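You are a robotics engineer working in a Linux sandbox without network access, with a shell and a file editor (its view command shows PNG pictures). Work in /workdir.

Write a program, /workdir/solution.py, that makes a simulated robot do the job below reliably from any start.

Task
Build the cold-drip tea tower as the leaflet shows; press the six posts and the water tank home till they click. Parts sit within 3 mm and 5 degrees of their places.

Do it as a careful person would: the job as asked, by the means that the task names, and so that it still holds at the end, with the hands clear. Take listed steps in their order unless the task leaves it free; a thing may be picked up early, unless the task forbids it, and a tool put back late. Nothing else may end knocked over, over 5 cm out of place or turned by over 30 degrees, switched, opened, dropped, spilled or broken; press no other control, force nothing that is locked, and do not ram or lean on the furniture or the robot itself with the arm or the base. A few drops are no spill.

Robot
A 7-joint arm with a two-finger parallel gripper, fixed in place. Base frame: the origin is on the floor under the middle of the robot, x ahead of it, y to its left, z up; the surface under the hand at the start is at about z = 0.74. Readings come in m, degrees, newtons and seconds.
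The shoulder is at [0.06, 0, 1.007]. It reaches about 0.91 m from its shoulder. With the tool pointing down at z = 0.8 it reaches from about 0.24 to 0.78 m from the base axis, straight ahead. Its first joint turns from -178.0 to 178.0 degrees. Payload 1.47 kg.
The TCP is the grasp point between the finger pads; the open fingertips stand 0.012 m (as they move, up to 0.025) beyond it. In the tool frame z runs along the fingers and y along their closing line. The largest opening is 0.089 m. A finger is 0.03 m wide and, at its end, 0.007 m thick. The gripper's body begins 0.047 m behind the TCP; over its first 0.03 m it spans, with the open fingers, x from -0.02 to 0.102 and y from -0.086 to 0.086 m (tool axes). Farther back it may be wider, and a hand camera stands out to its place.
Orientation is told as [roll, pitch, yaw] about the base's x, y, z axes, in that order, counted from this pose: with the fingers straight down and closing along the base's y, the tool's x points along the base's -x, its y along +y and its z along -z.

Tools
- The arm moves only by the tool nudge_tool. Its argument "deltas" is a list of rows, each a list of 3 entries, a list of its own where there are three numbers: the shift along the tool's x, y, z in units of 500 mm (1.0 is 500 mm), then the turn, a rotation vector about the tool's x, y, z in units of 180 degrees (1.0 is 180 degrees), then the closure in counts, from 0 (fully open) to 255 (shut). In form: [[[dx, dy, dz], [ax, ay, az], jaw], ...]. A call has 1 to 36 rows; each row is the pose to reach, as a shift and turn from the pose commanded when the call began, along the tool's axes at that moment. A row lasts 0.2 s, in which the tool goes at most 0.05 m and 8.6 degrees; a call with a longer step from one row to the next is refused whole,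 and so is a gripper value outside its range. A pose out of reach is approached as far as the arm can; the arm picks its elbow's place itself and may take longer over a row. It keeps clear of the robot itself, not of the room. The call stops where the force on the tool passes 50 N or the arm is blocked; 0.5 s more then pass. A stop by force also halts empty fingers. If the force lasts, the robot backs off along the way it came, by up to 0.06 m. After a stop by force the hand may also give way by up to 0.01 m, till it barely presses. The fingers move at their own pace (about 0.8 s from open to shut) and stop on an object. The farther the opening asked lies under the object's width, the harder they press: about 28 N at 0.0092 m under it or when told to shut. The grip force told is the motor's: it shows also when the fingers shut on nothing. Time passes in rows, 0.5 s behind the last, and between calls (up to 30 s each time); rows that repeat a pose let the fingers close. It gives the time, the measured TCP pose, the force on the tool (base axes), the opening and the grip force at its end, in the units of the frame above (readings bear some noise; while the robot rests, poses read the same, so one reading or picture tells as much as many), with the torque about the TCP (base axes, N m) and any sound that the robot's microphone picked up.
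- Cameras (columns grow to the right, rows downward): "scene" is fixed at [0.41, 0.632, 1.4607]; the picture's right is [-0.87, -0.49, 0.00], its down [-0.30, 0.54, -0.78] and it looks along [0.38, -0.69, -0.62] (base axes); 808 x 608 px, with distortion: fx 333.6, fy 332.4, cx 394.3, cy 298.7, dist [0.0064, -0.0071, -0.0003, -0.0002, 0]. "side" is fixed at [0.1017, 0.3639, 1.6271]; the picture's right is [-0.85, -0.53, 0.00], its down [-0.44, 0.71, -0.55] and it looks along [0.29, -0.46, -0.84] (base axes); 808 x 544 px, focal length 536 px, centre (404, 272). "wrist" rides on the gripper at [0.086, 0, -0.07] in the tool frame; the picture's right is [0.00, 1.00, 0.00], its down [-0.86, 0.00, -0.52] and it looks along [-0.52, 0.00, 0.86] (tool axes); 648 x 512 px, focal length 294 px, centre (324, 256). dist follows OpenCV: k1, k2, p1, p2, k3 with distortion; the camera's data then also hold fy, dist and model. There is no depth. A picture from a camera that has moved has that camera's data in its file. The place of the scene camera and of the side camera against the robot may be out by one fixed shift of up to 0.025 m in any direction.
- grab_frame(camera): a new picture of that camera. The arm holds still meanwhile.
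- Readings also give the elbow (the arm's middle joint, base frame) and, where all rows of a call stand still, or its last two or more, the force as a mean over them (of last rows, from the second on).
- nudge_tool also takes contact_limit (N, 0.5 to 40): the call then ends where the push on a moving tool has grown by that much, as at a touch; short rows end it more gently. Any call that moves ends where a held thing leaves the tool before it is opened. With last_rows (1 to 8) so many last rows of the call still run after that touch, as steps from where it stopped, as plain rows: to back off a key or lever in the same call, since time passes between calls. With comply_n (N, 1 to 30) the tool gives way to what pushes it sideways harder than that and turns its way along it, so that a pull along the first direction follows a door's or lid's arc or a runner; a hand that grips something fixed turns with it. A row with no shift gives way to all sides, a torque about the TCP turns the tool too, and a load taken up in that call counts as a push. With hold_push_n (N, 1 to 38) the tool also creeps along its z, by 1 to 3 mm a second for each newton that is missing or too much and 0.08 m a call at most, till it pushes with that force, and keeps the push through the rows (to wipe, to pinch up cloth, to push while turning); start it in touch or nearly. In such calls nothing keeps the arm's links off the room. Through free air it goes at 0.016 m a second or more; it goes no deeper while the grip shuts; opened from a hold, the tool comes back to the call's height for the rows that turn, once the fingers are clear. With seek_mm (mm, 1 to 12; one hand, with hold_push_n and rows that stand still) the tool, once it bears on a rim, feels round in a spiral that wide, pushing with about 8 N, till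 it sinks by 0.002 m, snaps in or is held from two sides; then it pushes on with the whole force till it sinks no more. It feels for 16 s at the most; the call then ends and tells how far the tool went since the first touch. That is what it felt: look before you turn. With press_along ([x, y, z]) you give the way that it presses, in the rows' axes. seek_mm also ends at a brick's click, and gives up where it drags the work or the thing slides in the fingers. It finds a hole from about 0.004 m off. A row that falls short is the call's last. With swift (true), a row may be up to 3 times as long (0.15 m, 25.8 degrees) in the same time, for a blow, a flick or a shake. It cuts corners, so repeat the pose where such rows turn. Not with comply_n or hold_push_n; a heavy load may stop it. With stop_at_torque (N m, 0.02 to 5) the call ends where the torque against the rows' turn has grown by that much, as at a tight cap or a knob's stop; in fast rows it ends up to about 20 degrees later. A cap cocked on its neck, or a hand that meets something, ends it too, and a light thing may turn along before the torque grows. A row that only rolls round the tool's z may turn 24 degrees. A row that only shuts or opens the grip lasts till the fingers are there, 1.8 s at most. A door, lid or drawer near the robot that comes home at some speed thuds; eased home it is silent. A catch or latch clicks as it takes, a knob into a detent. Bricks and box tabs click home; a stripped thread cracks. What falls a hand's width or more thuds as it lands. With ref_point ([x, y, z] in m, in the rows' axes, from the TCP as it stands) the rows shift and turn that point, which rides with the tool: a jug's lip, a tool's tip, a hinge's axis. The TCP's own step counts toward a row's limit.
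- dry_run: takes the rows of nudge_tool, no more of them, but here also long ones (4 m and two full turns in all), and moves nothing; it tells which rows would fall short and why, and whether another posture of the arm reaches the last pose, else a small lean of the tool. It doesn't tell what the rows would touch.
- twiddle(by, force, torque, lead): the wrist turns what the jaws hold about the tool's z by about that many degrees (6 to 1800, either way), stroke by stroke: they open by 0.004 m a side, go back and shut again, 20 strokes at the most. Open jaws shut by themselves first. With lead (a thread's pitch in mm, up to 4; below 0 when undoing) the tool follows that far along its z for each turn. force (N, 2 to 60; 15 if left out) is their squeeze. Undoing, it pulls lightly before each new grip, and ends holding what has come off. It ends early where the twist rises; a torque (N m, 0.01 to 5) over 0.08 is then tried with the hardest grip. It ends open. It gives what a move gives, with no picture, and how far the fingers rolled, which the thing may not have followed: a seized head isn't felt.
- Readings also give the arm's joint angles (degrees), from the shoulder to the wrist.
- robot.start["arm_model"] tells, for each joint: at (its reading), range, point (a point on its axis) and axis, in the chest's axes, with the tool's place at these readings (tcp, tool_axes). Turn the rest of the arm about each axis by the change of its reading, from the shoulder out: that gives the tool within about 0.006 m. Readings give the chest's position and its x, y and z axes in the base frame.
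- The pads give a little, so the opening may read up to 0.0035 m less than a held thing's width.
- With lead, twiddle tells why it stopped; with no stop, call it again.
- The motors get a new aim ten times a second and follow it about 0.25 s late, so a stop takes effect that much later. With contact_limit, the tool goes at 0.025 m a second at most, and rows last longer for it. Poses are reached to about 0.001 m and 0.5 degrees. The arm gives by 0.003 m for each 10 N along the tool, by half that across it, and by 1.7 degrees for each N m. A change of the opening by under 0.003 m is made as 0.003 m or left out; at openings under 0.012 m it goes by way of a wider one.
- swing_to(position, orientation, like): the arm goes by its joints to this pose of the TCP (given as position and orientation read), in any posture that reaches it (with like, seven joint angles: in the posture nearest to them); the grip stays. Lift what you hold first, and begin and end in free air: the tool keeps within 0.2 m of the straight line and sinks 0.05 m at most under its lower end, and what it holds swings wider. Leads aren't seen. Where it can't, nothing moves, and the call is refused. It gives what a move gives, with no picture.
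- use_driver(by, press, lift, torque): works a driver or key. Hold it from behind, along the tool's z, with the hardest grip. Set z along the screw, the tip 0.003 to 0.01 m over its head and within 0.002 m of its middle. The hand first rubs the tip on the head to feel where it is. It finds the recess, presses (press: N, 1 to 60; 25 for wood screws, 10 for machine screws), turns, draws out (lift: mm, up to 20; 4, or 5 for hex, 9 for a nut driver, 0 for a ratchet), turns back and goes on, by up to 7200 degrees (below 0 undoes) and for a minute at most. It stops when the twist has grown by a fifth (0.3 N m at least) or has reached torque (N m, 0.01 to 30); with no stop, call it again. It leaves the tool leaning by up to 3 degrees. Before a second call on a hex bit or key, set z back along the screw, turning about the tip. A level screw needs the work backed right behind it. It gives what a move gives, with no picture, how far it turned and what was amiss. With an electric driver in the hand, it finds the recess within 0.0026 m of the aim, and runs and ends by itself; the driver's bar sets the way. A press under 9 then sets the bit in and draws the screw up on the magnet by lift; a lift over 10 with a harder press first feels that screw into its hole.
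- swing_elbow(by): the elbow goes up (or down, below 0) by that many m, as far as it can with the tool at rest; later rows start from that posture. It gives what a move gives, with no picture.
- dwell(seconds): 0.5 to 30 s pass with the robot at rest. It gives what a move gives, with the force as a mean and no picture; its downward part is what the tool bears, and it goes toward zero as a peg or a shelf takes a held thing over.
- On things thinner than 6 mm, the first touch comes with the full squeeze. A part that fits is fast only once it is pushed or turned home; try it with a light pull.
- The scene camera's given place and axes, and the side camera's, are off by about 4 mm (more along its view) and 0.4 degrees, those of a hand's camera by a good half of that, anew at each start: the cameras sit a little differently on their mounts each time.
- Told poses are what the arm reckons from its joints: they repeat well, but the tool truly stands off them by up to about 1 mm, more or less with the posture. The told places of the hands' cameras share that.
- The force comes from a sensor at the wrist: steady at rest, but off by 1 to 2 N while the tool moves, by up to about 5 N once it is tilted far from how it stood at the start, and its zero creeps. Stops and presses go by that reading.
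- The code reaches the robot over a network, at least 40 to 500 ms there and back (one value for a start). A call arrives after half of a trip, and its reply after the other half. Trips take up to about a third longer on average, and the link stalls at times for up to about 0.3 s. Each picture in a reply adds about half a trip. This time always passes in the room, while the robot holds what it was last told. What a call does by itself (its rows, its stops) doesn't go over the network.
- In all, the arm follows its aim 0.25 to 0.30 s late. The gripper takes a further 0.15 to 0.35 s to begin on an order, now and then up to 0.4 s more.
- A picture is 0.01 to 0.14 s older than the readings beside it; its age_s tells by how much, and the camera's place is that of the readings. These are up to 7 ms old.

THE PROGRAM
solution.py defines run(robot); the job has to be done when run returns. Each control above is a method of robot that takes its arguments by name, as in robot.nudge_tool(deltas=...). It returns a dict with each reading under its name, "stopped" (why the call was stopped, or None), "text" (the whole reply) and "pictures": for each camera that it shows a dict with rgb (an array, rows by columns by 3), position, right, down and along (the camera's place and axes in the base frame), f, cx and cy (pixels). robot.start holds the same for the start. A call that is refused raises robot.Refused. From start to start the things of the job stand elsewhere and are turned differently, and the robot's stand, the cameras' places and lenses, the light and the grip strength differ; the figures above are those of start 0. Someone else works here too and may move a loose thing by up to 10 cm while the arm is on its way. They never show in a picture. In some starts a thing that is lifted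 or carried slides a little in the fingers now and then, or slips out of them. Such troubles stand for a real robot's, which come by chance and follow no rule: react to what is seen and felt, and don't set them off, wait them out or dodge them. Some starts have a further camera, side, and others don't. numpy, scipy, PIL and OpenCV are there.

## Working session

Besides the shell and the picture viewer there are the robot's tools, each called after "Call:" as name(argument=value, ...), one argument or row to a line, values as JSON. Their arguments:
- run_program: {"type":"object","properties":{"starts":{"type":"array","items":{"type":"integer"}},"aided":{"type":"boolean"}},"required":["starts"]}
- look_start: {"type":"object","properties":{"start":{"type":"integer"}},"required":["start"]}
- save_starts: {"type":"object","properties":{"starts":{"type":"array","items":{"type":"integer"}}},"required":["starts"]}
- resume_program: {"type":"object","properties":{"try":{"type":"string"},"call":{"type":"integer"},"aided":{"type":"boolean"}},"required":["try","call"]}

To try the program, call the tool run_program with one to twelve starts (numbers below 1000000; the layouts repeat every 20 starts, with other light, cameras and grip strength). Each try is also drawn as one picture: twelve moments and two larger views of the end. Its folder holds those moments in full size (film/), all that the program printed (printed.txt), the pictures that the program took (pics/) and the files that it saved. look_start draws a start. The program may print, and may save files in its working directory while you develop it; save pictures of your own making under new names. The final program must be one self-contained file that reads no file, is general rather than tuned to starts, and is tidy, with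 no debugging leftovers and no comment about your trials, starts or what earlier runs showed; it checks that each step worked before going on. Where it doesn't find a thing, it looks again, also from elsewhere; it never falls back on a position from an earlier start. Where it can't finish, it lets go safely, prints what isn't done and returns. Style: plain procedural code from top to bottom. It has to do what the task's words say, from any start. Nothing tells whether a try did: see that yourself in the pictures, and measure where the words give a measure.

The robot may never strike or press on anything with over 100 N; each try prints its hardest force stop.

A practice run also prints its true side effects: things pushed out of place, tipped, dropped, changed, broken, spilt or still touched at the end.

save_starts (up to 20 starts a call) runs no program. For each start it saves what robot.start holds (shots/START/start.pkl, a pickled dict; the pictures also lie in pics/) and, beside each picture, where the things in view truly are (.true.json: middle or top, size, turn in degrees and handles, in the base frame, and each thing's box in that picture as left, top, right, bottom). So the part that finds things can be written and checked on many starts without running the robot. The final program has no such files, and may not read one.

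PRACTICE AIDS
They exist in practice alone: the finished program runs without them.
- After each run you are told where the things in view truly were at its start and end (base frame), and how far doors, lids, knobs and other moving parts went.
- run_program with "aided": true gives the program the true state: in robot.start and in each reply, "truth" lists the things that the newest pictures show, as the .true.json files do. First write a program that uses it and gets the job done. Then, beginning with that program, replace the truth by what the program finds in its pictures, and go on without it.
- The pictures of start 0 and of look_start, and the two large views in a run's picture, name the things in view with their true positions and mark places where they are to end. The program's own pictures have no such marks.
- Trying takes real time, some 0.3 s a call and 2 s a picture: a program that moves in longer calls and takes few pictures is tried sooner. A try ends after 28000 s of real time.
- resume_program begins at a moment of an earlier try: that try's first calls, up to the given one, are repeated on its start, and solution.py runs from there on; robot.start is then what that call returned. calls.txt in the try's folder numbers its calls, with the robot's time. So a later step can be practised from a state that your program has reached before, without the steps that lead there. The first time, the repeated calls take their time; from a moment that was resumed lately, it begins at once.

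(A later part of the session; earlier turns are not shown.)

View /workdir/runs/012_start58/film.png

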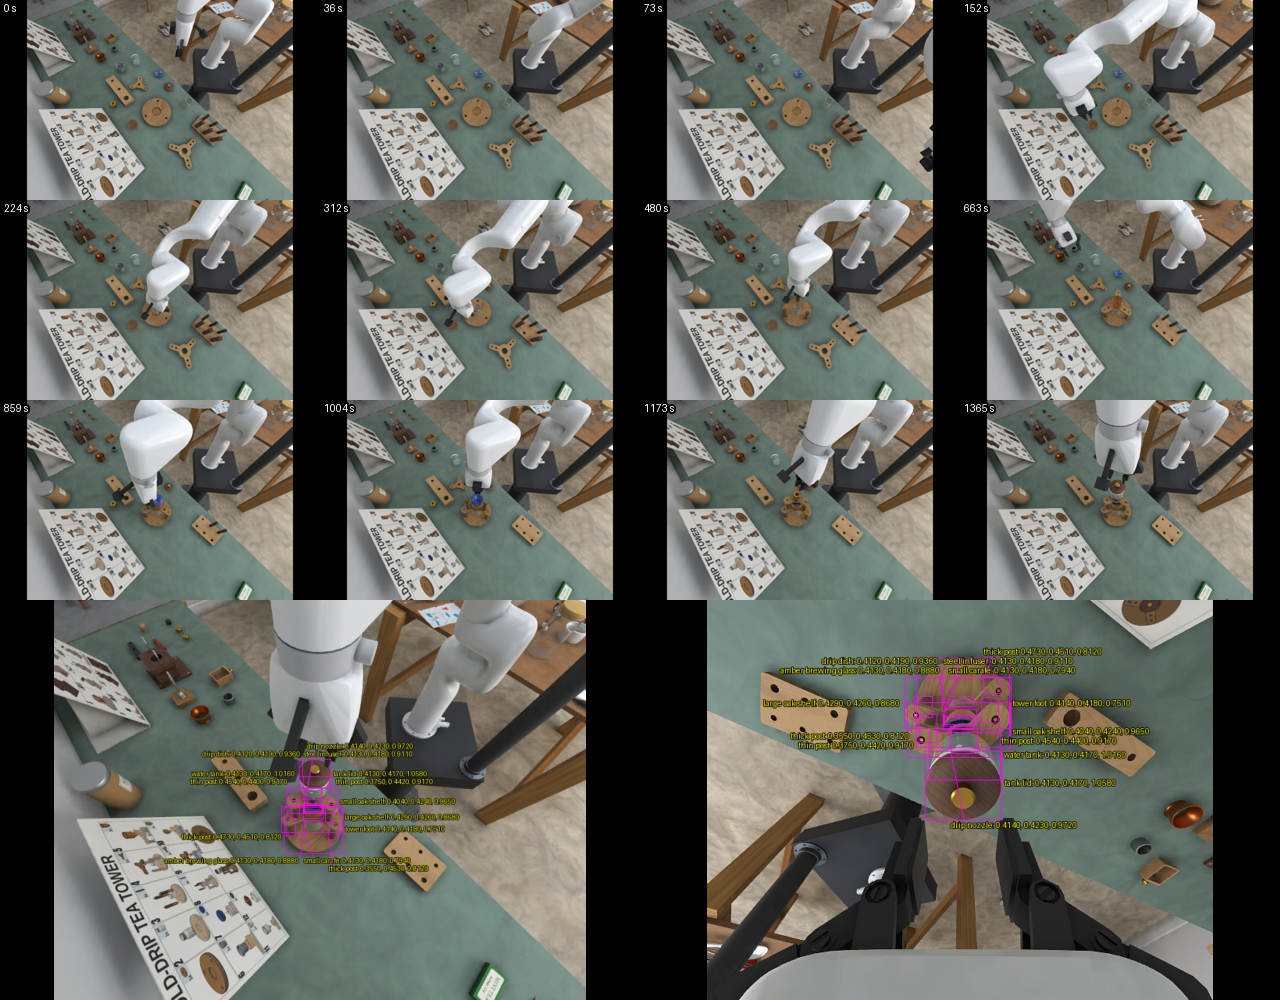

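```bash
cd /workdir; ls; wc -l src/*; cat build.sh; cat src/a_head.py src/b_arm.py src/c_shapes.py
```

```text
a.py
a2.py
a3.py
base.py
build.sh
cal4.pkl
col.pkl
crops.py
dev.py
exp_assemble0.py
found20.pkl
found21.pkl
found22.pkl
found23.pkl
found24.pkl
found25.pkl
found26.pkl
found27.pkl
found28.pkl
found29.pkl
found30.pkl
found31.pkl
found32.pkl
found33.pkl
found34.pkl
found35.pkl
found36.pkl
found37.pkl
found38.pkl
found39.pkl
geo.py
gt.pkl
m1.py
m2.py
m3.py
main.py
meas.py
mont.py
o1.txt
o2.txt
p4.pkl
pics
runs
shots
show.py
solution.py
src
start0
tab.py
v
   80 src/a_head.py
   72 src/b_arm.py
  189 src/c_shapes.py
  129 src/d_sight.py
  233 src/e_find.py
   83 src/f_room.py
  162 src/g_move.py
  125 src/h_locate.py
  118 src/i_plan.py
  249 src/j_work.py
   38 src/x_collect.py
   66 src/z_debug.py
   23 src/z_test.py
 1567 total
cd /workdir; cat src/[a-w]_*.py $1 > solution.py; python -m pyflakes solution.py 2>/dev/null; python -c "exec(open('solution.py').read())"
"""Builds the cold-drip tea tower.

Lengths are in mm, angles in degrees, and poses are 4x4 matrices in the base frame.
"""
from types import SimpleNamespace

import cv2
import numpy as np
from scipy import ndimage
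from scipy.spatial.transform import Rotation

S = SimpleNamespace()  # what is known about the robot and the bench; run() fills it in


class Trouble(Exception):
    """A step did not work as intended."""


# ---------------------------------------------------------------- poses

UP = np.array([0.0, 0.0, 1.0])
HAND_DOWN = np.diag([-1.0, 1.0, -1.0, 1.0])


def pose(at=(0, 0, 0), turn=(0, 0, 0)):
    """Pose(s) from a place and a rotation vector."""
    at, turn = np.broadcast_arrays(np.array(at, float), np.array(turn, float))
    T = np.zeros(at.shape[:-1] + (4, 4))
    T[..., :3, :3] = Rotation.from_rotvec(np.radians(turn).reshape(-1, 3)).as_matrix().reshape(at.shape + (3,))
    T[..., :3, 3] = at
    T[..., 3, 3] = 1
    return T


def spin(angle):
    return pose(turn=np.multiply.outer(angle, UP))


def pitch(angle):
    return pose(turn=np.multiply.outer(angle, (0, 1, 0)))


def inv(T):
    return np.linalg.inv(T)


def apply(T, points):
    return points @ np.swapaxes(T[..., :3, :3], -1, -2) + T[..., None, :3, 3]


def turn_of(T):
    """Rotation vector(s) of pose(s)."""
    vectors = Rotation.from_matrix(T[..., :3, :3].reshape(-1, 3, 3)).as_rotvec()
    return np.degrees(vectors).reshape(T.shape[:-2] + (3,))


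def dot(a, b):
    return np.einsum("...i,...i", a, b)


def norm(vectors):
    return np.sqrt(dot(vectors, vectors))


def unit(vectors):
    return vectors / (norm(vectors)[..., None] + 1e-9)


def angle_between(a, b):
    return np.degrees(np.arccos(np.clip(dot(unit(a), unit(b)), -1, 1)))


def heading(angle):
    """Level unit vector(s)."""
    angle = np.radians(angle)
    return np.stack([np.cos(angle), np.sin(angle), 0 * angle], -1)


def bearing(vectors):
    return np.degrees(np.arctan2(vectors[..., 1], vectors[..., 0]))


# ---------------------------------------------------------------- the arm

WRIST_CAMERA = pose((86, 0, -70.3)) @ pitch(-31.13) @ spin(90)
FULL_OPENING = 89.0


def learn_arm(start):
    model = start["arm_model"]
    S.zero = np.array(model["at"])
    S.limits = np.array(model["range"]) + (4, -4)
    S.limits[3, 0] = 32  # keeps the elbow bent
    chest = 1000 * np.array(start["chest position"])
    S.pivots = 1000 * np.array(model["point"]) + chest
    S.axes = unit(np.array(model["axis"]))
    S.twists = np.zeros((7, 4, 4))
    S.twists[:, :3, :3] = np.cross(np.eye(3), S.axes[:, None])
    S.twists[:, :3, 3] = np.cross(S.pivots, S.axes)
    S.tool_at_zero = pose(1000 * np.array(model["tcp"]) + chest)
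    S.tool_at_zero[:3, :3] = Rotation.from_matrix(np.array(model["tool_axes"]).T).as_matrix()
    S.shoulder = S.pivots[1]


def forward(q):
    """Tool pose, joint places and joint axes for joint angles of any leading shape."""
    angles = np.radians(q - S.zero)[..., None, None]
    turns = np.eye(4) + np.sin(angles) * S.twists + (1 - np.cos(angles)) * (S.twists @ S.twists)
    for j in range(1, 7):
        turns[..., j, :, :] = turns[..., j - 1, :, :] @ turns[..., j, :, :]
    pivots = (turns[..., :3, :3] @ S.pivots[..., None])[..., 0] + turns[..., :3, 3]
    axes = (turns[..., :3, :3] @ S.axes[..., None])[..., 0]
    return turns[..., 6, :, :] @ S.tool_at_zero, pivots, axes


def solve_from(targets, q):
    """Joint angles near q for each target, and whether they reach it."""
    q = np.array(np.broadcast_to(q, (len(targets), 7)), float)
    ease = np.array([1, 1, 0.3, 1, 1, 1, 1])
    missing = np.arange(len(q))
    for _ in range(40):
        tool, pivots, axes = forward(q[missing])
        turn = np.radians(turn_of(targets[missing] @ inv(tool)))
        error = np.hstack([targets[missing, :3, 3] - tool[:, :3, 3], 300 * turn])
        J = np.concatenate([np.cross(axes, tool[:, None, :3, 3] - pivots), 300 * axes], 2) * ease[:, None]
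        step = ease * (J @ np.linalg.solve(np.swapaxes(J, 1, 2) @ J + 100 * np.eye(6), error[..., None]))[..., 0]
        step /= np.maximum(1, np.abs(step).max(1, keepdims=True) / 0.4)
        q[missing] = np.clip(q[missing] + np.degrees(step), *S.limits.T)
        missing = missing[norm(error) > 0.5]
        if not len(missing):
            break
    return q, ~np.isin(np.arange(len(q)), missing)


def strain(q):
    """How awkward a posture is: near the joints' ends, twisted or stretched out."""
    twist = (q[..., 2] / 90) ** 2 + (q[..., 4] / 120) ** 2 + (q[..., 6] / 150) ** 6
    return twist + (np.maximum(0, 50 - q[..., 3]) / 20) ** 2 + (np.maximum(0, q[..., 3] - 150) / 20) ** 2


def solve(targets):
    """The easiest posture for each target, and its strain (infinite where there is none)."""
    count = len(targets)
    seeds = np.tile([0.0, 10, 0, 100, 0, 60, 0], (3, count, 1))
    seeds[2, :, 5] = -30
    seeds[..., 0] = bearing(targets[:, :3, 3] - 200 * targets[:, :3, 2] - S.shoulder)
    for k, seed in enumerate(seeds):
        roll = bearing((inv(forward(seed)[0]) @ targets)[:, :3, 0])
        seed[:, 6] = np.clip(roll - 360 * np.sign(roll) * (k == 1), -160, 160)
    q, reached = solve_from(np.tile(targets, (3, 1, 1)), seeds.reshape(-1, 7))
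    cost = np.where(reached, strain(q), np.inf).reshape(3, count)
    return q.reshape(3, count, 7)[cost.argmin(0), np.arange(count)], cost.min(0)


# ---------------------------------------------------------------- the parts' shapes

# Turned parts: corners (radius, height) from the bottom up and back to the axis,
# and one letter per stretch between them for what it is made of.
SKINS = dict(o="oak", w="walnut", b="brass", a="amber", s="steel", u="blue", k="cork", h="white", d="dark", g="glass")
OUTLINES = {
    "foot": ([(0, 0), (86, 0), (86, 22), (27.4, 22), (27.4, 15), (0, 15)], "ooooo"),
    "carafe": ([(0, 0), (26.5, 0), (26.5, 45), (19.7, 61.5), (19.8, 72), (21, 78), (0, 78)], "gggkg-"),
    "thick post": ([(0, 0), (6, 0), (6, 10), (10.5, 10), (10.5, 108.3), (3.5, 108.3), (3.5, 118), (1.8, 122), (0, 122)],
                   "wwwwwbbb"),
    "thin post": ([(0, 0), (4.5, 0), (4.5, 10), (7.5, 10), (7.5, 92.3), (3.5, 92.3), (3.5, 102), (1.8, 106), (0, 106)],
                  "wwwwwbbb"),
    "amber glass": ([(0, 0), (13.8, 0), (13.8, 22), (26, 22), (26, 70), (23.2, 70), (23.2, 26.4), (11.6, 26), (0, 26)],
                    "-aaaaaa-"),
    "infuser": ([(0, 0), (22.5, 0), (22.5, 35), (27, 35), (27, 47), (24.5, 47), (24.3, 38), (20.4, 38), (20.4, 3), (0, 3)],
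                "sssssssss"),
    "dish": ([(0, 0), (23.7, 0), (23.7, 7.5), (26.9, 7.5), (26.8, 16.8), (2.8, 8.2), (0, 8.2)], "uuuuud"),
    "nozzle": ([(0, 0), (3, 0), (7, 9), (7, 21), (14.9, 21), (14.9, 42), (8.35, 42), (8.35, 28), (0, 28)], "bbbbbbbb"),
    "tank": ([(0, 0), (7.9, 0), (7.9, 12.5), (29, 21.8), (29.2, 63.8), (29.2, 70), (0, 70)], "ggggh-"),
    "lid": ([(0, 0), (25.3, 0), (25.3, 7.5), (29.4, 7.5), (29.4, 11.3), (7.3, 13), (8.8, 24.5), (7.5, 27), (0, 27)],
            "wwwwwbbb"),
    "knob": ([(0, 21), (4.7, 21), (4.7, 27), (0, 27)], "ddd"),
}
KNOB_POSE = pose((0, 0, 27)) @ pitch(90)  # on the nozzle
# Shelves: radius of the hub, and distance to the middle of an arm's round end.
SHELVES = {"large shelf": (33, 70), "small shelf": (26, 47)}
SHELF_HEIGHT, ARM_RADIUS = 15.0, 14.0
# Holes: distance from the axis, radius and the heights at which they show.
HOLES = {
    "foot": [(68, 6.35, [22])],
    "large shelf": [(0, 14.85, [0, 15]), (46, 4.8, [15]), (68, 4.2, [0, 15])],
    "small shelf": [(0, 7.85, [0, 15]), (46, 4.25, [0, 15])],
}
CLEAR = ("carafe", "tank")
KEYED = (*HOLES, "nozzle")  # the parts that are not alike all round
FIELD_STEP, FIELD_MARGIN = 0.25, 25


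def revolve(rows, count):
    """Copies of samples (each a few vectors) spread round the z axis."""
    rows = np.array(rows, float)
    turns = spin(np.arange(count) * 360 / count)[:, None, :3, :3]
    return (rows @ np.swapaxes(turns, -1, -2)).reshape(-1, *rows.shape[1:])


def ring_count(radius):
    return int(np.clip(1.6 * radius, 12, 72))


def lathe(corners, skins):
    """Samples and distance function of a turned piece.

    An edge sample is a point, the edge's direction and the normals of the two faces that meet there.
    A face sample is a point, its normal, and comes with a skin.
    """
    corners = np.insert(np.array(corners, float), 1, 0, axis=1)
    ways = unit(np.diff(corners, axis=0))
    normals = np.cross((0, 1, 0), ways)
    edges, faces, face_skins = [], [], []
    for k, skin in enumerate(skins):
        start, end = corners[k:k + 2]
        if k and (skin != skins[k - 1] or ways[k] @ ways[k - 1] < 0.9):
            edges.append(revolve([[start, (0, 1, 0), normals[k - 1], normals[k] + 0.2 * ways[k] * (ways[k] @ ways[k - 1] > 0.9)]], ring_count(start[0])))
        count = int(np.ceil(norm(end - start) / 4))
        for point in start + (end - start) * (np.arange(count)[:, None] + 0.5) / count:
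            if skin != "-":
                faces.append(revolve([[point, normals[k]]], int(np.ceil(1.5 * point[0])) + 2))
                face_skins += [skin] * len(faces[-1])
                if abs(ways[k, 2]) > 0.3:
                    edges.append(revolve([[point, ways[k], *apply(spin(np.array([2.5, -2.5])), normals[k:k + 1])[:, 0]]], 72))
    low = -corners[:, 0].max() - FIELD_MARGIN, -FIELD_MARGIN
    size = np.array([-2 * low[0], corners[:, 2].max() + 2 * FIELD_MARGIN]) / FIELD_STEP
    section = np.vstack([corners[:, ::2], corners[::-1, ::2] * (-1, 1)])
    solid = cv2.fillPoly(np.zeros(size[::-1].astype(int), np.uint8), [np.int32(np.round((section - low) / FIELD_STEP))], 1)
    field = FIELD_STEP * (cv2.distanceTransform(1 - solid, cv2.DIST_L2, 0) - cv2.distanceTransform(solid, cv2.DIST_L2, 0))

    def distance(points):
        cells = (np.stack([norm(points[..., :2]), points[..., 2]], -1) - low) / FIELD_STEP
        inner = np.clip(cells, 0, size - 2)
        return pick_pixels(field, inner) + FIELD_STEP * norm(cells - inner)

    return np.vstack(edges), np.vstack(faces), face_skins, distance


def shelf(hub, reach):
    """Samples and distance function of a three-armed shelf."""
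    def flat_distance(points):
        radius = np.hypot(points[..., 0], points[..., 1])
        arm = radius[..., None] * heading((bearing(points) + 60) % 120 - 60)
        return np.minimum(radius - hub, np.hypot(np.maximum(arm[..., 0] - reach, 0), arm[..., 1]) - ARM_RADIUS)

    def distance(points):
        both = np.stack([flat_distance(points), np.abs(points[..., 2] - SHELF_HEIGHT / 2) - SHELF_HEIGHT / 2], -1)
        return norm(np.maximum(both, 0)) + np.minimum(both.max(-1), 0)

    rim = [(hub * way, way) for way in heading(np.arange(4.0, 120, 8))]
    rim += [((reach, 0, 0) + ARM_RADIUS * way, way) for way in heading(np.arange(-90.0, 91, 18))]
    rim += [((x, side * ARM_RADIUS, 0), (0, side, 0)) for x in range(reach - 4, 0, -4) for side in (1, -1)]
    rim = revolve(rim, 3)
    points, out = rim[flat_distance(rim[:, 0]) > -0.01].transpose(1, 0, 2)
    grid = np.mgrid[-90:90:4, -90:90:4, :1].reshape(3, -1).T
    grid = grid[flat_distance(grid) < -1]
    edges, faces = [], []
    for height, way in ((0, -UP), (SHELF_HEIGHT, UP)):
        edges.append(np.stack([points + height * UP, np.cross(UP, out), out, way + 0 * out], 1))
        faces.append(np.stack([grid + height * UP, way + 0 * grid], 1))
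        faces.append(np.stack([points + height * UP - 2 * way, out], 1))
    faces = np.vstack(faces)
    return np.vstack(edges), faces, ["o"] * len(faces), distance


def make_shape(kind):
    edges, faces, skins, distance = shelf(*SHELVES[kind]) if kind in SHELVES else lathe(*OUTLINES[kind])
    skins = np.array(skins)
    for offset, radius, heights in HOLES.get(kind, []):
        for height in heights:
            ring = revolve([[(radius, 0, height), (0, 1, 0), UP if height else -UP, (-1, 0, 0)]], 24)
            ring[:, 0, 0] += offset
            edges = np.vstack([edges, revolve(ring, 3 if offset else 1)])
        for way in heading(np.array([0.0, 120, 240])):
            skins[norm((faces[:, 0] - offset * way)[:, :2]) < radius] = "d" if offset else "g"
    if kind == "nozzle":
        knob_edges, knob_faces, knob_skins, knob_distance = lathe(*OUTLINES["knob"])
        body_distance = distance
        edges = np.vstack([edges, carry(KNOB_POSE, knob_edges)])
        faces = np.vstack([faces, carry(KNOB_POSE, knob_faces)])
        skins = np.append(skins, knob_skins)

        def distance(points):
            return np.minimum(body_distance(points), knob_distance(apply(inv(KNOB_POSE), points)))

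    middle = UP * faces[:, 0, 2].mean()
    chance = np.random.default_rng(0)
    order = chance.permutation(len(faces))
    return SimpleNamespace(edges=chance.permutation(edges), faces=faces[order], distance=distance, middle=middle,
                           skins=np.array([list(SKINS).index(s) for s in skins[order]]),
                           radius=norm(edges[:, 0] - middle).max())


def carry(T, samples):
    """Samples (a point and some directions each) moved by a pose."""
    moved = samples @ T[:3, :3].T
    moved[:, 0] += T[:3, 3]
    return moved


SHAPES = {kind: make_shape(kind) for kind in (*OUTLINES, *SHELVES)}


def make_part(kind, T):
    """A part; once it is built in, its place is its pose in the foot's frame."""
    return SimpleNamespace(kind=kind, shape=SHAPES[kind], pose=T, place=None, score=0.0)


def middle_of(part):
    return apply(part.pose, part.shape.middle[None])[0]


def surface_of(part, count=None):
    return apply(part.pose, part.shape.faces[:count, 0])


def distance_to(parts, points, limit=5.0):
    """Distance from points to the nearest of the parts, up to a limit."""
    nearest = np.full(points.shape[:-1], limit)
    for part in parts:
        near = norm(points - middle_of(part)) < part.shape.radius + limit
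        if near.any():
            nearest[near] = np.minimum(nearest[near], part.shape.distance(apply(inv(part.pose), points[near])))
    return nearest


def fingertip(opening):
    """How far the fingertips stand beyond the TCP."""
    return np.sqrt(55.0 ** 2 - (opening / 2 - 9.0) ** 2) - 30.0


def hand_balls(opening):
    """The hand as balls (x, y, z, radius) in the tool frame."""
    y, z = opening / 2, fingertip(opening)
    half = [(x, y + out, z - back, 2) for x in np.linspace(-13, 13, 5) for out in (2, 5.5) for back in (2, 7)]
    half += [(x, y + out, z - back, 4) for x in (-11, -4, 4, 11) for out in (4, 12) for back in (13, 21, 29, 37, 45)]
    half += [(0, y + 11, z - 52, 12), (0, y + 21, z - 61, 12), (0, y + 32, z - 72, 12), (0, (y + 30) / 2, (z - 110) / 2, 12)]
    half += [(3.5, out, height, 24) for out in (10, 30) for height in (-68, -95, -125)]
    half += [(97, 9, -82, 19)]
    whole = [(-42, 0, -100, 24), (55, 0, -110, 12), (75, 0, -98, 12), (0, 0, -165, 40), (0, -38, -168, 18), (0, 0, -205, 40)]
    return np.vstack([half, np.multiply(half, (1, -1, 1, 1)), whole])
```

```bash
cd /workdir; cat src/d_sight.py src/e_find.py
```

```text
# ---------------------------------------------------------------- pictures and fitting

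def make_view(picture, opening):
    """What the fitting needs of a wrist picture."""
    told = pose(1000 * np.array(picture["position"]))
    told[:3, :3] = Rotation.from_matrix(np.transpose([picture[k] for k in ("right", "down", "along")])).as_matrix()
    image = cv2.GaussianBlur(picture["rgb"].astype(np.float32), (0, 0), 0.7)
    level = 32 * (cv2.GaussianBlur(image.mean(2), (0, 0), 5)[..., None] + 40)
    across, down = cv2.Scharr(image, -1, 1, 0) / level, cv2.Scharr(image, -1, 0, 1) / level
    slopes = np.dstack([(across ** 2 - down ** 2).sum(2), (2 * across * down).sum(2)])
    view = SimpleNamespace(told=told, tool=told @ inv(WRIST_CAMERA), image=image, slopes=slopes, focal=picture["f"],
                           centre=np.array([picture["cx"], picture["cy"]]) - 0.5, kept={},
                           open=np.pad(np.ones_like(picture["rgb"][4:-4, 4:-4, 0]), 4))
    view.grain = np.median(np.sqrt(norm(slopes)))
    balls = hand_balls(opening)
    pixels, depths = project(view, apply(view.tool, balls[:, :3]))
    for pixel, depth, radius in zip(pixels, depths, balls[:, 3]):
        if depth > 2 * radius:
            cv2.circle(view.open, tuple(int(c) for c in pixel), int(view.focal * (radius + 1) / depth), 0, -1)
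    return view


def camera_of(view):
    return view.told @ S.mount_error


def project(view, points):
    """Pixels and depths of points."""
    camera = camera_of(view)
    local = (points - camera[:3, 3]) @ camera[:3, :3]
    depths = local[..., 2]
    return view.centre + view.focal * local[..., :2] / np.maximum(depths, 1)[..., None], depths


def pick_pixels(image, pixels):
    """The image's values at pixels; beyond its border, those at the border."""
    column = np.clip(pixels[..., 0] + 0.5, 0, image.shape[1] - 1).astype(int)
    return image[np.clip(pixels[..., 1] + 0.5, 0, image.shape[0] - 1).astype(int), column]


def in_sight(view, points):
    """Which points lie in the picture and clear of the hand."""
    pixels, depths = project(view, points)
    return (depths > 20) & (pick_pixels(view.open, pixels) > 0)


def unhidden(view, points, screens):
    """Which points the camera sees past the given parts."""
    rays = unit(camera_of(view)[:3, 3] - points)
    steps = np.cumsum(np.linspace(1.5, 11, 36))
    screens = [part for part in screens if part.kind not in CLEAR]
    return in_sight(view, points) & (distance_to(screens, points[:, None] + steps[:, None] * rays[:, None]).min(1) > -0.6)


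def eye_in(poses, view):
    """The camera's place in the frame of each pose."""
    return (inv(poses) @ camera_of(view))[..., :3, 3]


def facing_edges(view, kind, poses):
    """Which of a part's edge samples are on its outline, or on a side that faces the camera."""
    points, _, one, other = SHAPES[kind].edges.transpose(1, 0, 2)
    first, second = (eye_in(poses, view) @ normals.T > dot(points, normals) for normals in (one, other))
    return np.where(dot(one, other) > 0.995, first != second, first | second | (kind in CLEAR))


def visible_edges(view, parts, screens):
    """Points and directions of the parts' edges and outlines that show in the view."""
    edges = np.vstack([carry(part.pose, part.shape.edges[facing_edges(view, part.kind, part.pose), :2]) for part in parts])
    return edges[unhidden(view, edges[:, 0], parts + screens)]


def match_edges(view, edges, spread):
    """For each edge sample: the pixel offset of the likeliest edge in the picture, its weight (0 to 1),
    and how the sample's own offset grows as it shifts in the room."""
    pixels, depths = project(view, edges[:, 0])
    along = unit(project(view, edges[:, 0] + 0.1 * edges[:, 1])[0] - pixels)
    normal = along[:, ::-1] * (1, -1)
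    steps = np.arange(-2 * spread - 1, 2 * spread + 1.1, 0.5)
    line = np.float32(pixels[:, None] + steps[:, None] * normal[:, None])
    slopes = cv2.remap(view.slopes, line, None, cv2.INTER_CUBIC)
    double = np.stack([normal[:, 0] ** 2 - normal[:, 1] ** 2, 2 * normal[:, 0] * normal[:, 1]], -1)
    strength = np.sqrt(np.maximum(dot(slopes, double[:, None]), 0))
    before, peak, after = strength[:, :-2], strength[:, 1:-1], strength[:, 2:]
    offsets = steps[1:-1] + 0.25 * (before - after) / np.minimum(before - 2 * peak + after, -1e-9)
    weights = (peak > np.maximum(before, after)) * peak ** 2 / (peak ** 2 + (3 * view.grain) ** 2)
    weights = weights * np.exp(-0.5 * (offsets / spread) ** 2)
    best = np.arange(len(edges)), (weights * peak ** 0.5).argmax(1)
    pull = np.column_stack([view.focal * normal, -dot(normal, pixels - view.centre)]) / depths[:, None]
    return np.where(weights[best] > 0, offsets[best], 0), weights[best], pull @ camera_of(view)[:3, :3].T


def levers(frame, points, pull):
    """How the offsets grow with a shift along, and a turn about, each of the frame's axes."""
    return np.hstack([pull @ frame[:3, :3], np.radians(np.cross(points - frame[:3, 3], pull)) @ frame[:3, :3]])


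def refine(parts, views, frame, play, spreads=(3, 2, 1.4, 1, 0.7), screens=(), mount_play=1e-4):
    """Moves the parts as one till their edges lie on those in the views, and tells how well they do (0 to 1).

    play says how far they may be off along and about the frame's axes, mount_play the same for the camera's mount.
    """
    stiffness = 1 / np.append(play, mount_play * np.ones(6)) ** 2
    total, fit = np.zeros(12), 0.0
    for spread in spreads:
        shown = [(view, visible_edges(view, parts, list(screens))) for view in views]
        shown = [(view, edges) for view, edges in shown if len(edges)]
        if sum(len(edges) for _, edges in shown) < 15:
            return 0.0
        for _ in range(2):
            rows, offsets, weights = [], [], []
            for view, edges in shown:
                offset, weight, pull = match_edges(view, edges, spread)
                rows.append(np.hstack([levers(frame, edges[:, 0], pull), -levers(camera_of(view), edges[:, 0], pull)]))
                offsets.append(offset)
                weights.append(weight)
            rows, offsets, weights = np.vstack(rows), np.hstack(offsets), np.hstack(weights)
            weighted = rows.T * weights / spread ** 2
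            step = np.linalg.solve(weighted @ rows + np.diag(stiffness), weighted @ offsets - stiffness * total)
            total += step
            shift = frame @ pose(step[:3], step[3:6]) @ inv(frame)
            S.mount_error = S.mount_error @ pose(step[6:9], step[9:])
            for part in parts:
                part.pose = shift @ part.pose
            shown = [(view, carry(shift, edges)) for view, edges in shown]
            fit = weights.mean()
    return fit


# ---------------------------------------------------------------- finding the parts

# Colour of each skin against the bench's green, as (warmth, purpleness, brightness): middle and spread.
TONES = dict(oak=((0.70, 0.07, -0.15), (0.10, 0.05, 0.30)), walnut=((0.60, 0.22, -0.80), (0.18, 0.07, 0.30)),
             brass=((1.20, -0.50, -0.30), (0.40, 0.22, 0.70)), amber=((0.90, 0.17, -0.50), (0.25, 0.09, 0.18)),
             steel=((0.03, 0.21, -0.25), (0.05, 0.04, 0.30)), blue=((-0.60, 0.48, -0.35), (0.25, 0.14, 0.50)),
             cork=((0.60, 0.08, -0.15), (0.18, 0.05, 0.22)), white=((0.06, 0.20, 0.50), (0.05, 0.05, 0.15)),
             dark=((0.50, 0.10, -1.40), (0.80, 0.40, 0.45)), glass=((0.00, 0.11, 0.08), (0.05, 0.035, 0.20)),
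             bench=((0.00, 0.00, -0.15), (0.03, 0.025, 0.50)))
MARKS = {"foot": "oak", "large shelf": "oak", "small shelf": "oak", "thick post": "walnut", "thin post": "walnut",
         "lid": "walnut", "carafe": "cork", "amber glass": "amber", "infuser": "steel", "dish": "blue",
         "nozzle": "brass", "tank": "white"}
TILE, REACH = 60, 930


def tones_of(view):
    red, green, blue = np.log(view.image + 4).transpose(2, 0, 1)
    return np.dstack([red - blue, red + blue - 2 * green, green])


def learn_green(views):
    """The bench's colour: the commonest of the greens."""
    tones = np.vstack([tones_of(view)[::4, ::4][view.open[::4, ::4] > 0] for view in views])
    tones = tones[(tones[:, 1] < -0.12) & (np.abs(tones[:, 0]) < 0.3)]
    if len(tones) < 2000:
        raise Trouble("the bench is not in sight")
    S.green = np.median(tones, 0)
    S.green = np.median(tones[norm((tones - S.green)[:, :2]) < 0.05], 0)


def likeness(view, skin):
    """How much each pixel looks like the skin (0 to 255); the hand and the border look like nothing."""
    if "tones" not in view.kept:
        tones = tones_of(view) - np.float32(S.green)
        bench = norm(tones[..., :2]) < 0.04
        if bench.mean() > 0.05:
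            tones[..., 2] -= np.median(tones[bench, 2])
        view.kept["tones"] = tones
    if skin not in view.kept:
        middle, spread = np.float32(TONES[skin])
        off = cv2.transform(((view.kept["tones"] - middle) / spread) ** 2, np.full((1, 3), 0.2))
        view.kept[skin] = np.uint8(255 / (1 + off * off * off)) * view.open
    return view.kept[skin]


def bench_spots(centre, count, step):
    """A square grid of points on the bench."""
    steps = (np.arange(count) - (count - 1) / 2) * step
    return np.stack(np.meshgrid(centre[0] + steps, centre[1] + steps, [S.table], indexing="ij"), -1)[:, :, 0]


def top_view(views, skin, spots, height):
    """The mean likeness to a skin over the views, at a height above each spot."""
    total, seen = np.zeros((2,) + spots.shape[:-1])
    for view in views:
        points = spots + height * UP
        sees = in_sight(view, points)
        total += sees * pick_pixels(likeness(view, skin), project(view, points)[0])
        seen += sees
    return total / 255 / np.maximum(seen, 1)


def attitudes(kind, any_way):
    """Ways in which a part can rest on the bench, or lean on something, as poses over the origin."""
    shape = SHAPES[kind]
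    step = np.degrees(8 / shape.radius)
    if kind in HOLES:
        flips = (0, 180) if kind == "large shelf" else (0,)
        turns = np.vstack([pitch(flip) @ spin(np.arange(0, 120, step)) for flip in flips])
        if any_way:
            turns = np.vstack([turns] + [pose(turn=15 * way) @ turns for way in heading(np.arange(0.0, 360, 45))])
    else:
        tilts = np.arange(181.0)
        heights = -apply(pitch(tilts) @ spin(90), shape.edges[:, 0] - shape.middle)[..., 2].min(1)
        tilts = tilts[::15] if any_way else tilts[heights == ndimage.minimum_filter1d(heights, 9)]
        counts = [max(1, int(360 * np.sin(np.radians(tilt)) / step)) for tilt in tilts]
        turns = np.vstack([spin(np.arange(count) * 360 / count) @ pitch(tilt) for tilt, count in zip(tilts, counts)]) @ spin(90)
    poses = turns @ pose(-shape.middle)
    poses[:, 2, 3] -= apply(poses, shape.edges[:, 0])[..., 2].min(1)
    return poses


def edge_likeness(view, slack):
    """How much of an edge lies within slack pixels (0 to 255), in a layer for each of eight directions."""
    if slack not in view.kept:
        square = np.maximum(view.slopes @ np.float32(heading(np.arange(0.0, 360, 45))[:, :2].T), 0)
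        layers = cv2.dilate(np.uint8(255 * square / (square + (4 * view.grain) ** 2)), np.ones((2 * slack + 1,) * 2))
        view.kept[slack] = np.ascontiguousarray(layers.transpose(2, 0, 1) * view.open)
    return view.kept[slack]


def some_of(samples, usable):
    """Up to 32 usable samples for each pose, and which of the 32 are real."""
    order = np.argsort(~usable, axis=1, kind="stable")[:, :32]
    return samples[order], np.take_along_axis(usable, order, 1)


def sweep(view, image, points, real, shifts, layers=0):
    """The image's mean (0 to 1) over the real points of each pose, for each shift of that pose."""
    def index(pixels):
        return np.round(pixels).astype(int) @ (1, image.shape[-1])

    moves = index(project(view, points[0, 0] + shifts)[0] - project(view, points[0, 0])[0])
    places = np.where(real, index(project(view, points)[0]) + layers * view.open.size, -image.size)
    totals = image.take(places[..., None] + moves, mode="clip").sum(1, np.uint16)
    return totals / (255 * np.maximum(real.sum(1, keepdims=True), 4))


def colour_scores(kind, poses, shifts, views):
    """How well the part's colours, and their absence round it, match the views: a score per pose and shift."""
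    shape = SHAPES[kind]
    shares = np.bincount(shape.skins[(shape.skins != list(SKINS).index("d")) | (kind == "knob")]) ** 0.3
    scores = 0
    for skin in np.flatnonzero(shares):
        points, normals = shape.faces[np.flatnonzero(shape.skins == skin)[:250]].transpose(1, 0, 2)
        outer = dot(points[:, :2], normals[:, :2]) > -1
        for view in views:
            image = likeness(view, list(SKINS.values())[skin])
            sight = unit(eye_in(poses, view))
            facing = sight @ normals.T
            within, real = some_of(points, (facing > 0.1) | (kind in CLEAR))
            scores = scores + shares[skin] * sweep(view, image, apply(poses, within), real, shifts)
            beyond, real = some_of(points + 6 * normals, (np.abs(facing) < 0.3) & outer)
            real &= shape.distance(beyond + np.linspace(-1, 1, 6)[:, None, None, None] * shape.radius * sight[:, None]).min(0) > 2
            scores = scores - 0.7 * shares[skin] * sweep(view, image, apply(poses, beyond), real, shifts)
    return np.maximum(scores, 0) / shares.sum() / len(views)


def edge_scores(kind, poses, shifts, views):
    """How well the part's edges match the views: a score per pose and shift."""
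    scores = 0
    for view in views:
        edges, real = some_of(SHAPES[kind].edges, facing_edges(view, kind, poses))
        points = apply(poses, edges[:, :, 0])
        along = project(view, apply(poses, edges[:, :, 0] + edges[:, :, 1]))[0] - project(view, points)[0]
        layers = np.round(bearing(along) / 22.5 + 4).astype(int) % 8
        slack = int(project(view, points[0, 0])[1] < 350)
        scores = scores + sweep(view, edge_likeness(view, slack), points, real, shifts, layers)
    return scores / len(views)


def best_views(views, point, radius, count):
    """The nearest views that show the space round a point."""
    probes = point + radius * np.vstack([0 * UP, heading(np.arange(0.0, 360, 45))])
    shown = np.array([in_sight(view, probes).mean() for view in views])
    costs = np.array([norm(camera_of(view)[:3, 3] - point) for view in views]) / (shown + 0.01) ** 2
    return [views[k] for k in np.argsort(costs)[:count] if shown[k] > 0.6]


def tilt_of(T):
    return angle_between(T[..., :3, 2], UP)


def turn_to_knob(nozzle, views):
    """Turns the nozzle about its axis to where the views show its knob."""
    turns = nozzle.pose @ spin(np.arange(0.0, 360, 4))
    shifts = np.mgrid[-1:2:2, -1:2:2, -1:2:2].reshape(3, -1).T
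    scores = colour_scores("knob", turns @ KNOB_POSE, shifts, views) * edge_scores("knob", turns @ KNOB_POSE, shifts, views)
    nozzle.pose = turns[scores.max(1).argmax()]


def settle_on(part, views, screens):
    """Refines a loose part's pose and tells how well its edges fit."""
    def play(tilt):
        return 6, 6, 6, tilt, tilt, 6 if part.kind in KEYED else 0.01

    refine([part], views, part.pose @ pose(part.shape.middle), play(8), (5, 3, 2, 1.4), screens)
    if part.kind == "nozzle":
        turn_to_knob(part, views)
    level = min(tilt_of(part.pose), 180 - tilt_of(part.pose)) < 4
    if level:
        part.pose = levelled(part.pose, middle_of(part))
    return refine([part], views, part.pose @ pose(part.shape.middle), play(0.01 if level else 8), (2, 1.4, 1, 0.7), screens)


def levelled(T, pivot):
    """The pose turned about a point so that its z axis is plumb."""
    return pose(pivot) @ pose(turn=np.degrees(np.cross(T[:3, 2], UP * np.sign(T[2, 2])))) @ pose(-pivot) @ T


def rate(part, views, screens):
    """Refines a guessed part and gives it a score from its edges and colours."""
    views = best_views(views, middle_of(part), part.shape.radius, 6)
    part.score = 0.0
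    if views:
        edges = settle_on(part, views, screens)
        colours = colour_scores(part.kind, part.pose[None], np.zeros((1, 3)), views)[0, 0]
        sunk = max(0, S.table - apply(part.pose, part.shape.edges[:, 0])[:, 2].min() - 4)
        part.score = np.sqrt(edges * colours) * min(1, 0.6 + 0.2 * len(views)) - 0.02 * sunk
        part.score *= 1 - 0.04 * (tilt_of(part.pose) > 150)
    return part.score


def overlaps(part, others, share=0.15):
    def inside(a, b):
        return (distance_to([b], surface_of(a, 300)) < 1).mean() > share

    return any(inside(part, other) or inside(other, part) for other in others)


def search(kind, views, known, centre, radius, any_way=False):
    """The likeliest poses of a kind of part within a radius of a point, as scored parts, the best first."""
    spots = bench_spots(centre, 10 * (2 * radius // TILE + 1), TILE / 10)
    marked = np.max([top_view(views, MARKS[kind], spots, height) for height in (10, 30, 65)], 0)
    marked = ndimage.uniform_filter((marked > 0.3) * 1.0, 16)[5::10, 5::10] > 0.01
    bench = ndimage.uniform_filter(top_view(views, "bench", spots, 0), 34)[5::10, 5::10] > 0.1
    tiles = spots[5::10, 5::10][marked & bench]
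    poses = attitudes(kind, any_way)
    shifts = np.mgrid[-28:32:4, -28:32:4, :17:8].reshape(3, -1).T
    guesses = []
    for tile in tiles[norm((tiles - centre)[:, :2]) < radius]:
        chosen = best_views(views, tile + 30 * UP, 30, 4)
        if chosen:
            scores = colour_scores(kind, pose(tile) @ poses, shifts, chosen)
            if scores.max() > 0.15:
                scores = np.sqrt(scores * edge_scores(kind, pose(tile) @ poses, shifts, chosen)) - 0.002 * shifts[:, 2]
                scores *= scores == ndimage.maximum_filter(scores.reshape(-1, 15, 15, 3), (1, 9, 9, 5)).reshape(scores.shape)
                for best in {scores[0].argmax(), *np.argsort(-scores, None)[:8]}:
                    turn, shift = divmod(best, len(shifts))
                    guesses.append((scores[turn, shift], make_part(kind, pose(tile + shifts[shift]) @ poses[turn])))
    tried, found = [], []
    guesses.sort(key=lambda guess: -guess[0])
    for _, part in guesses:
        beside = [axis for middle, axis in tried if norm(middle - middle_of(part)) < 25]
        if len(beside) < (5 if radius == REACH else 12) and all(angle_between(axis, part.pose[:3, 2]) > 10 for axis in beside) and not overlaps(part, known, 0.35):
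            tried.append((middle_of(part), part.pose[:3, 2]))
            if rate(part, views, known) > 0.1 and not overlaps(part, known):
                found.append(part)
            if len(tried) >= (30 if "post" in kind else 16):
                break
    return sorted(found, key=lambda part: -part.score)
```

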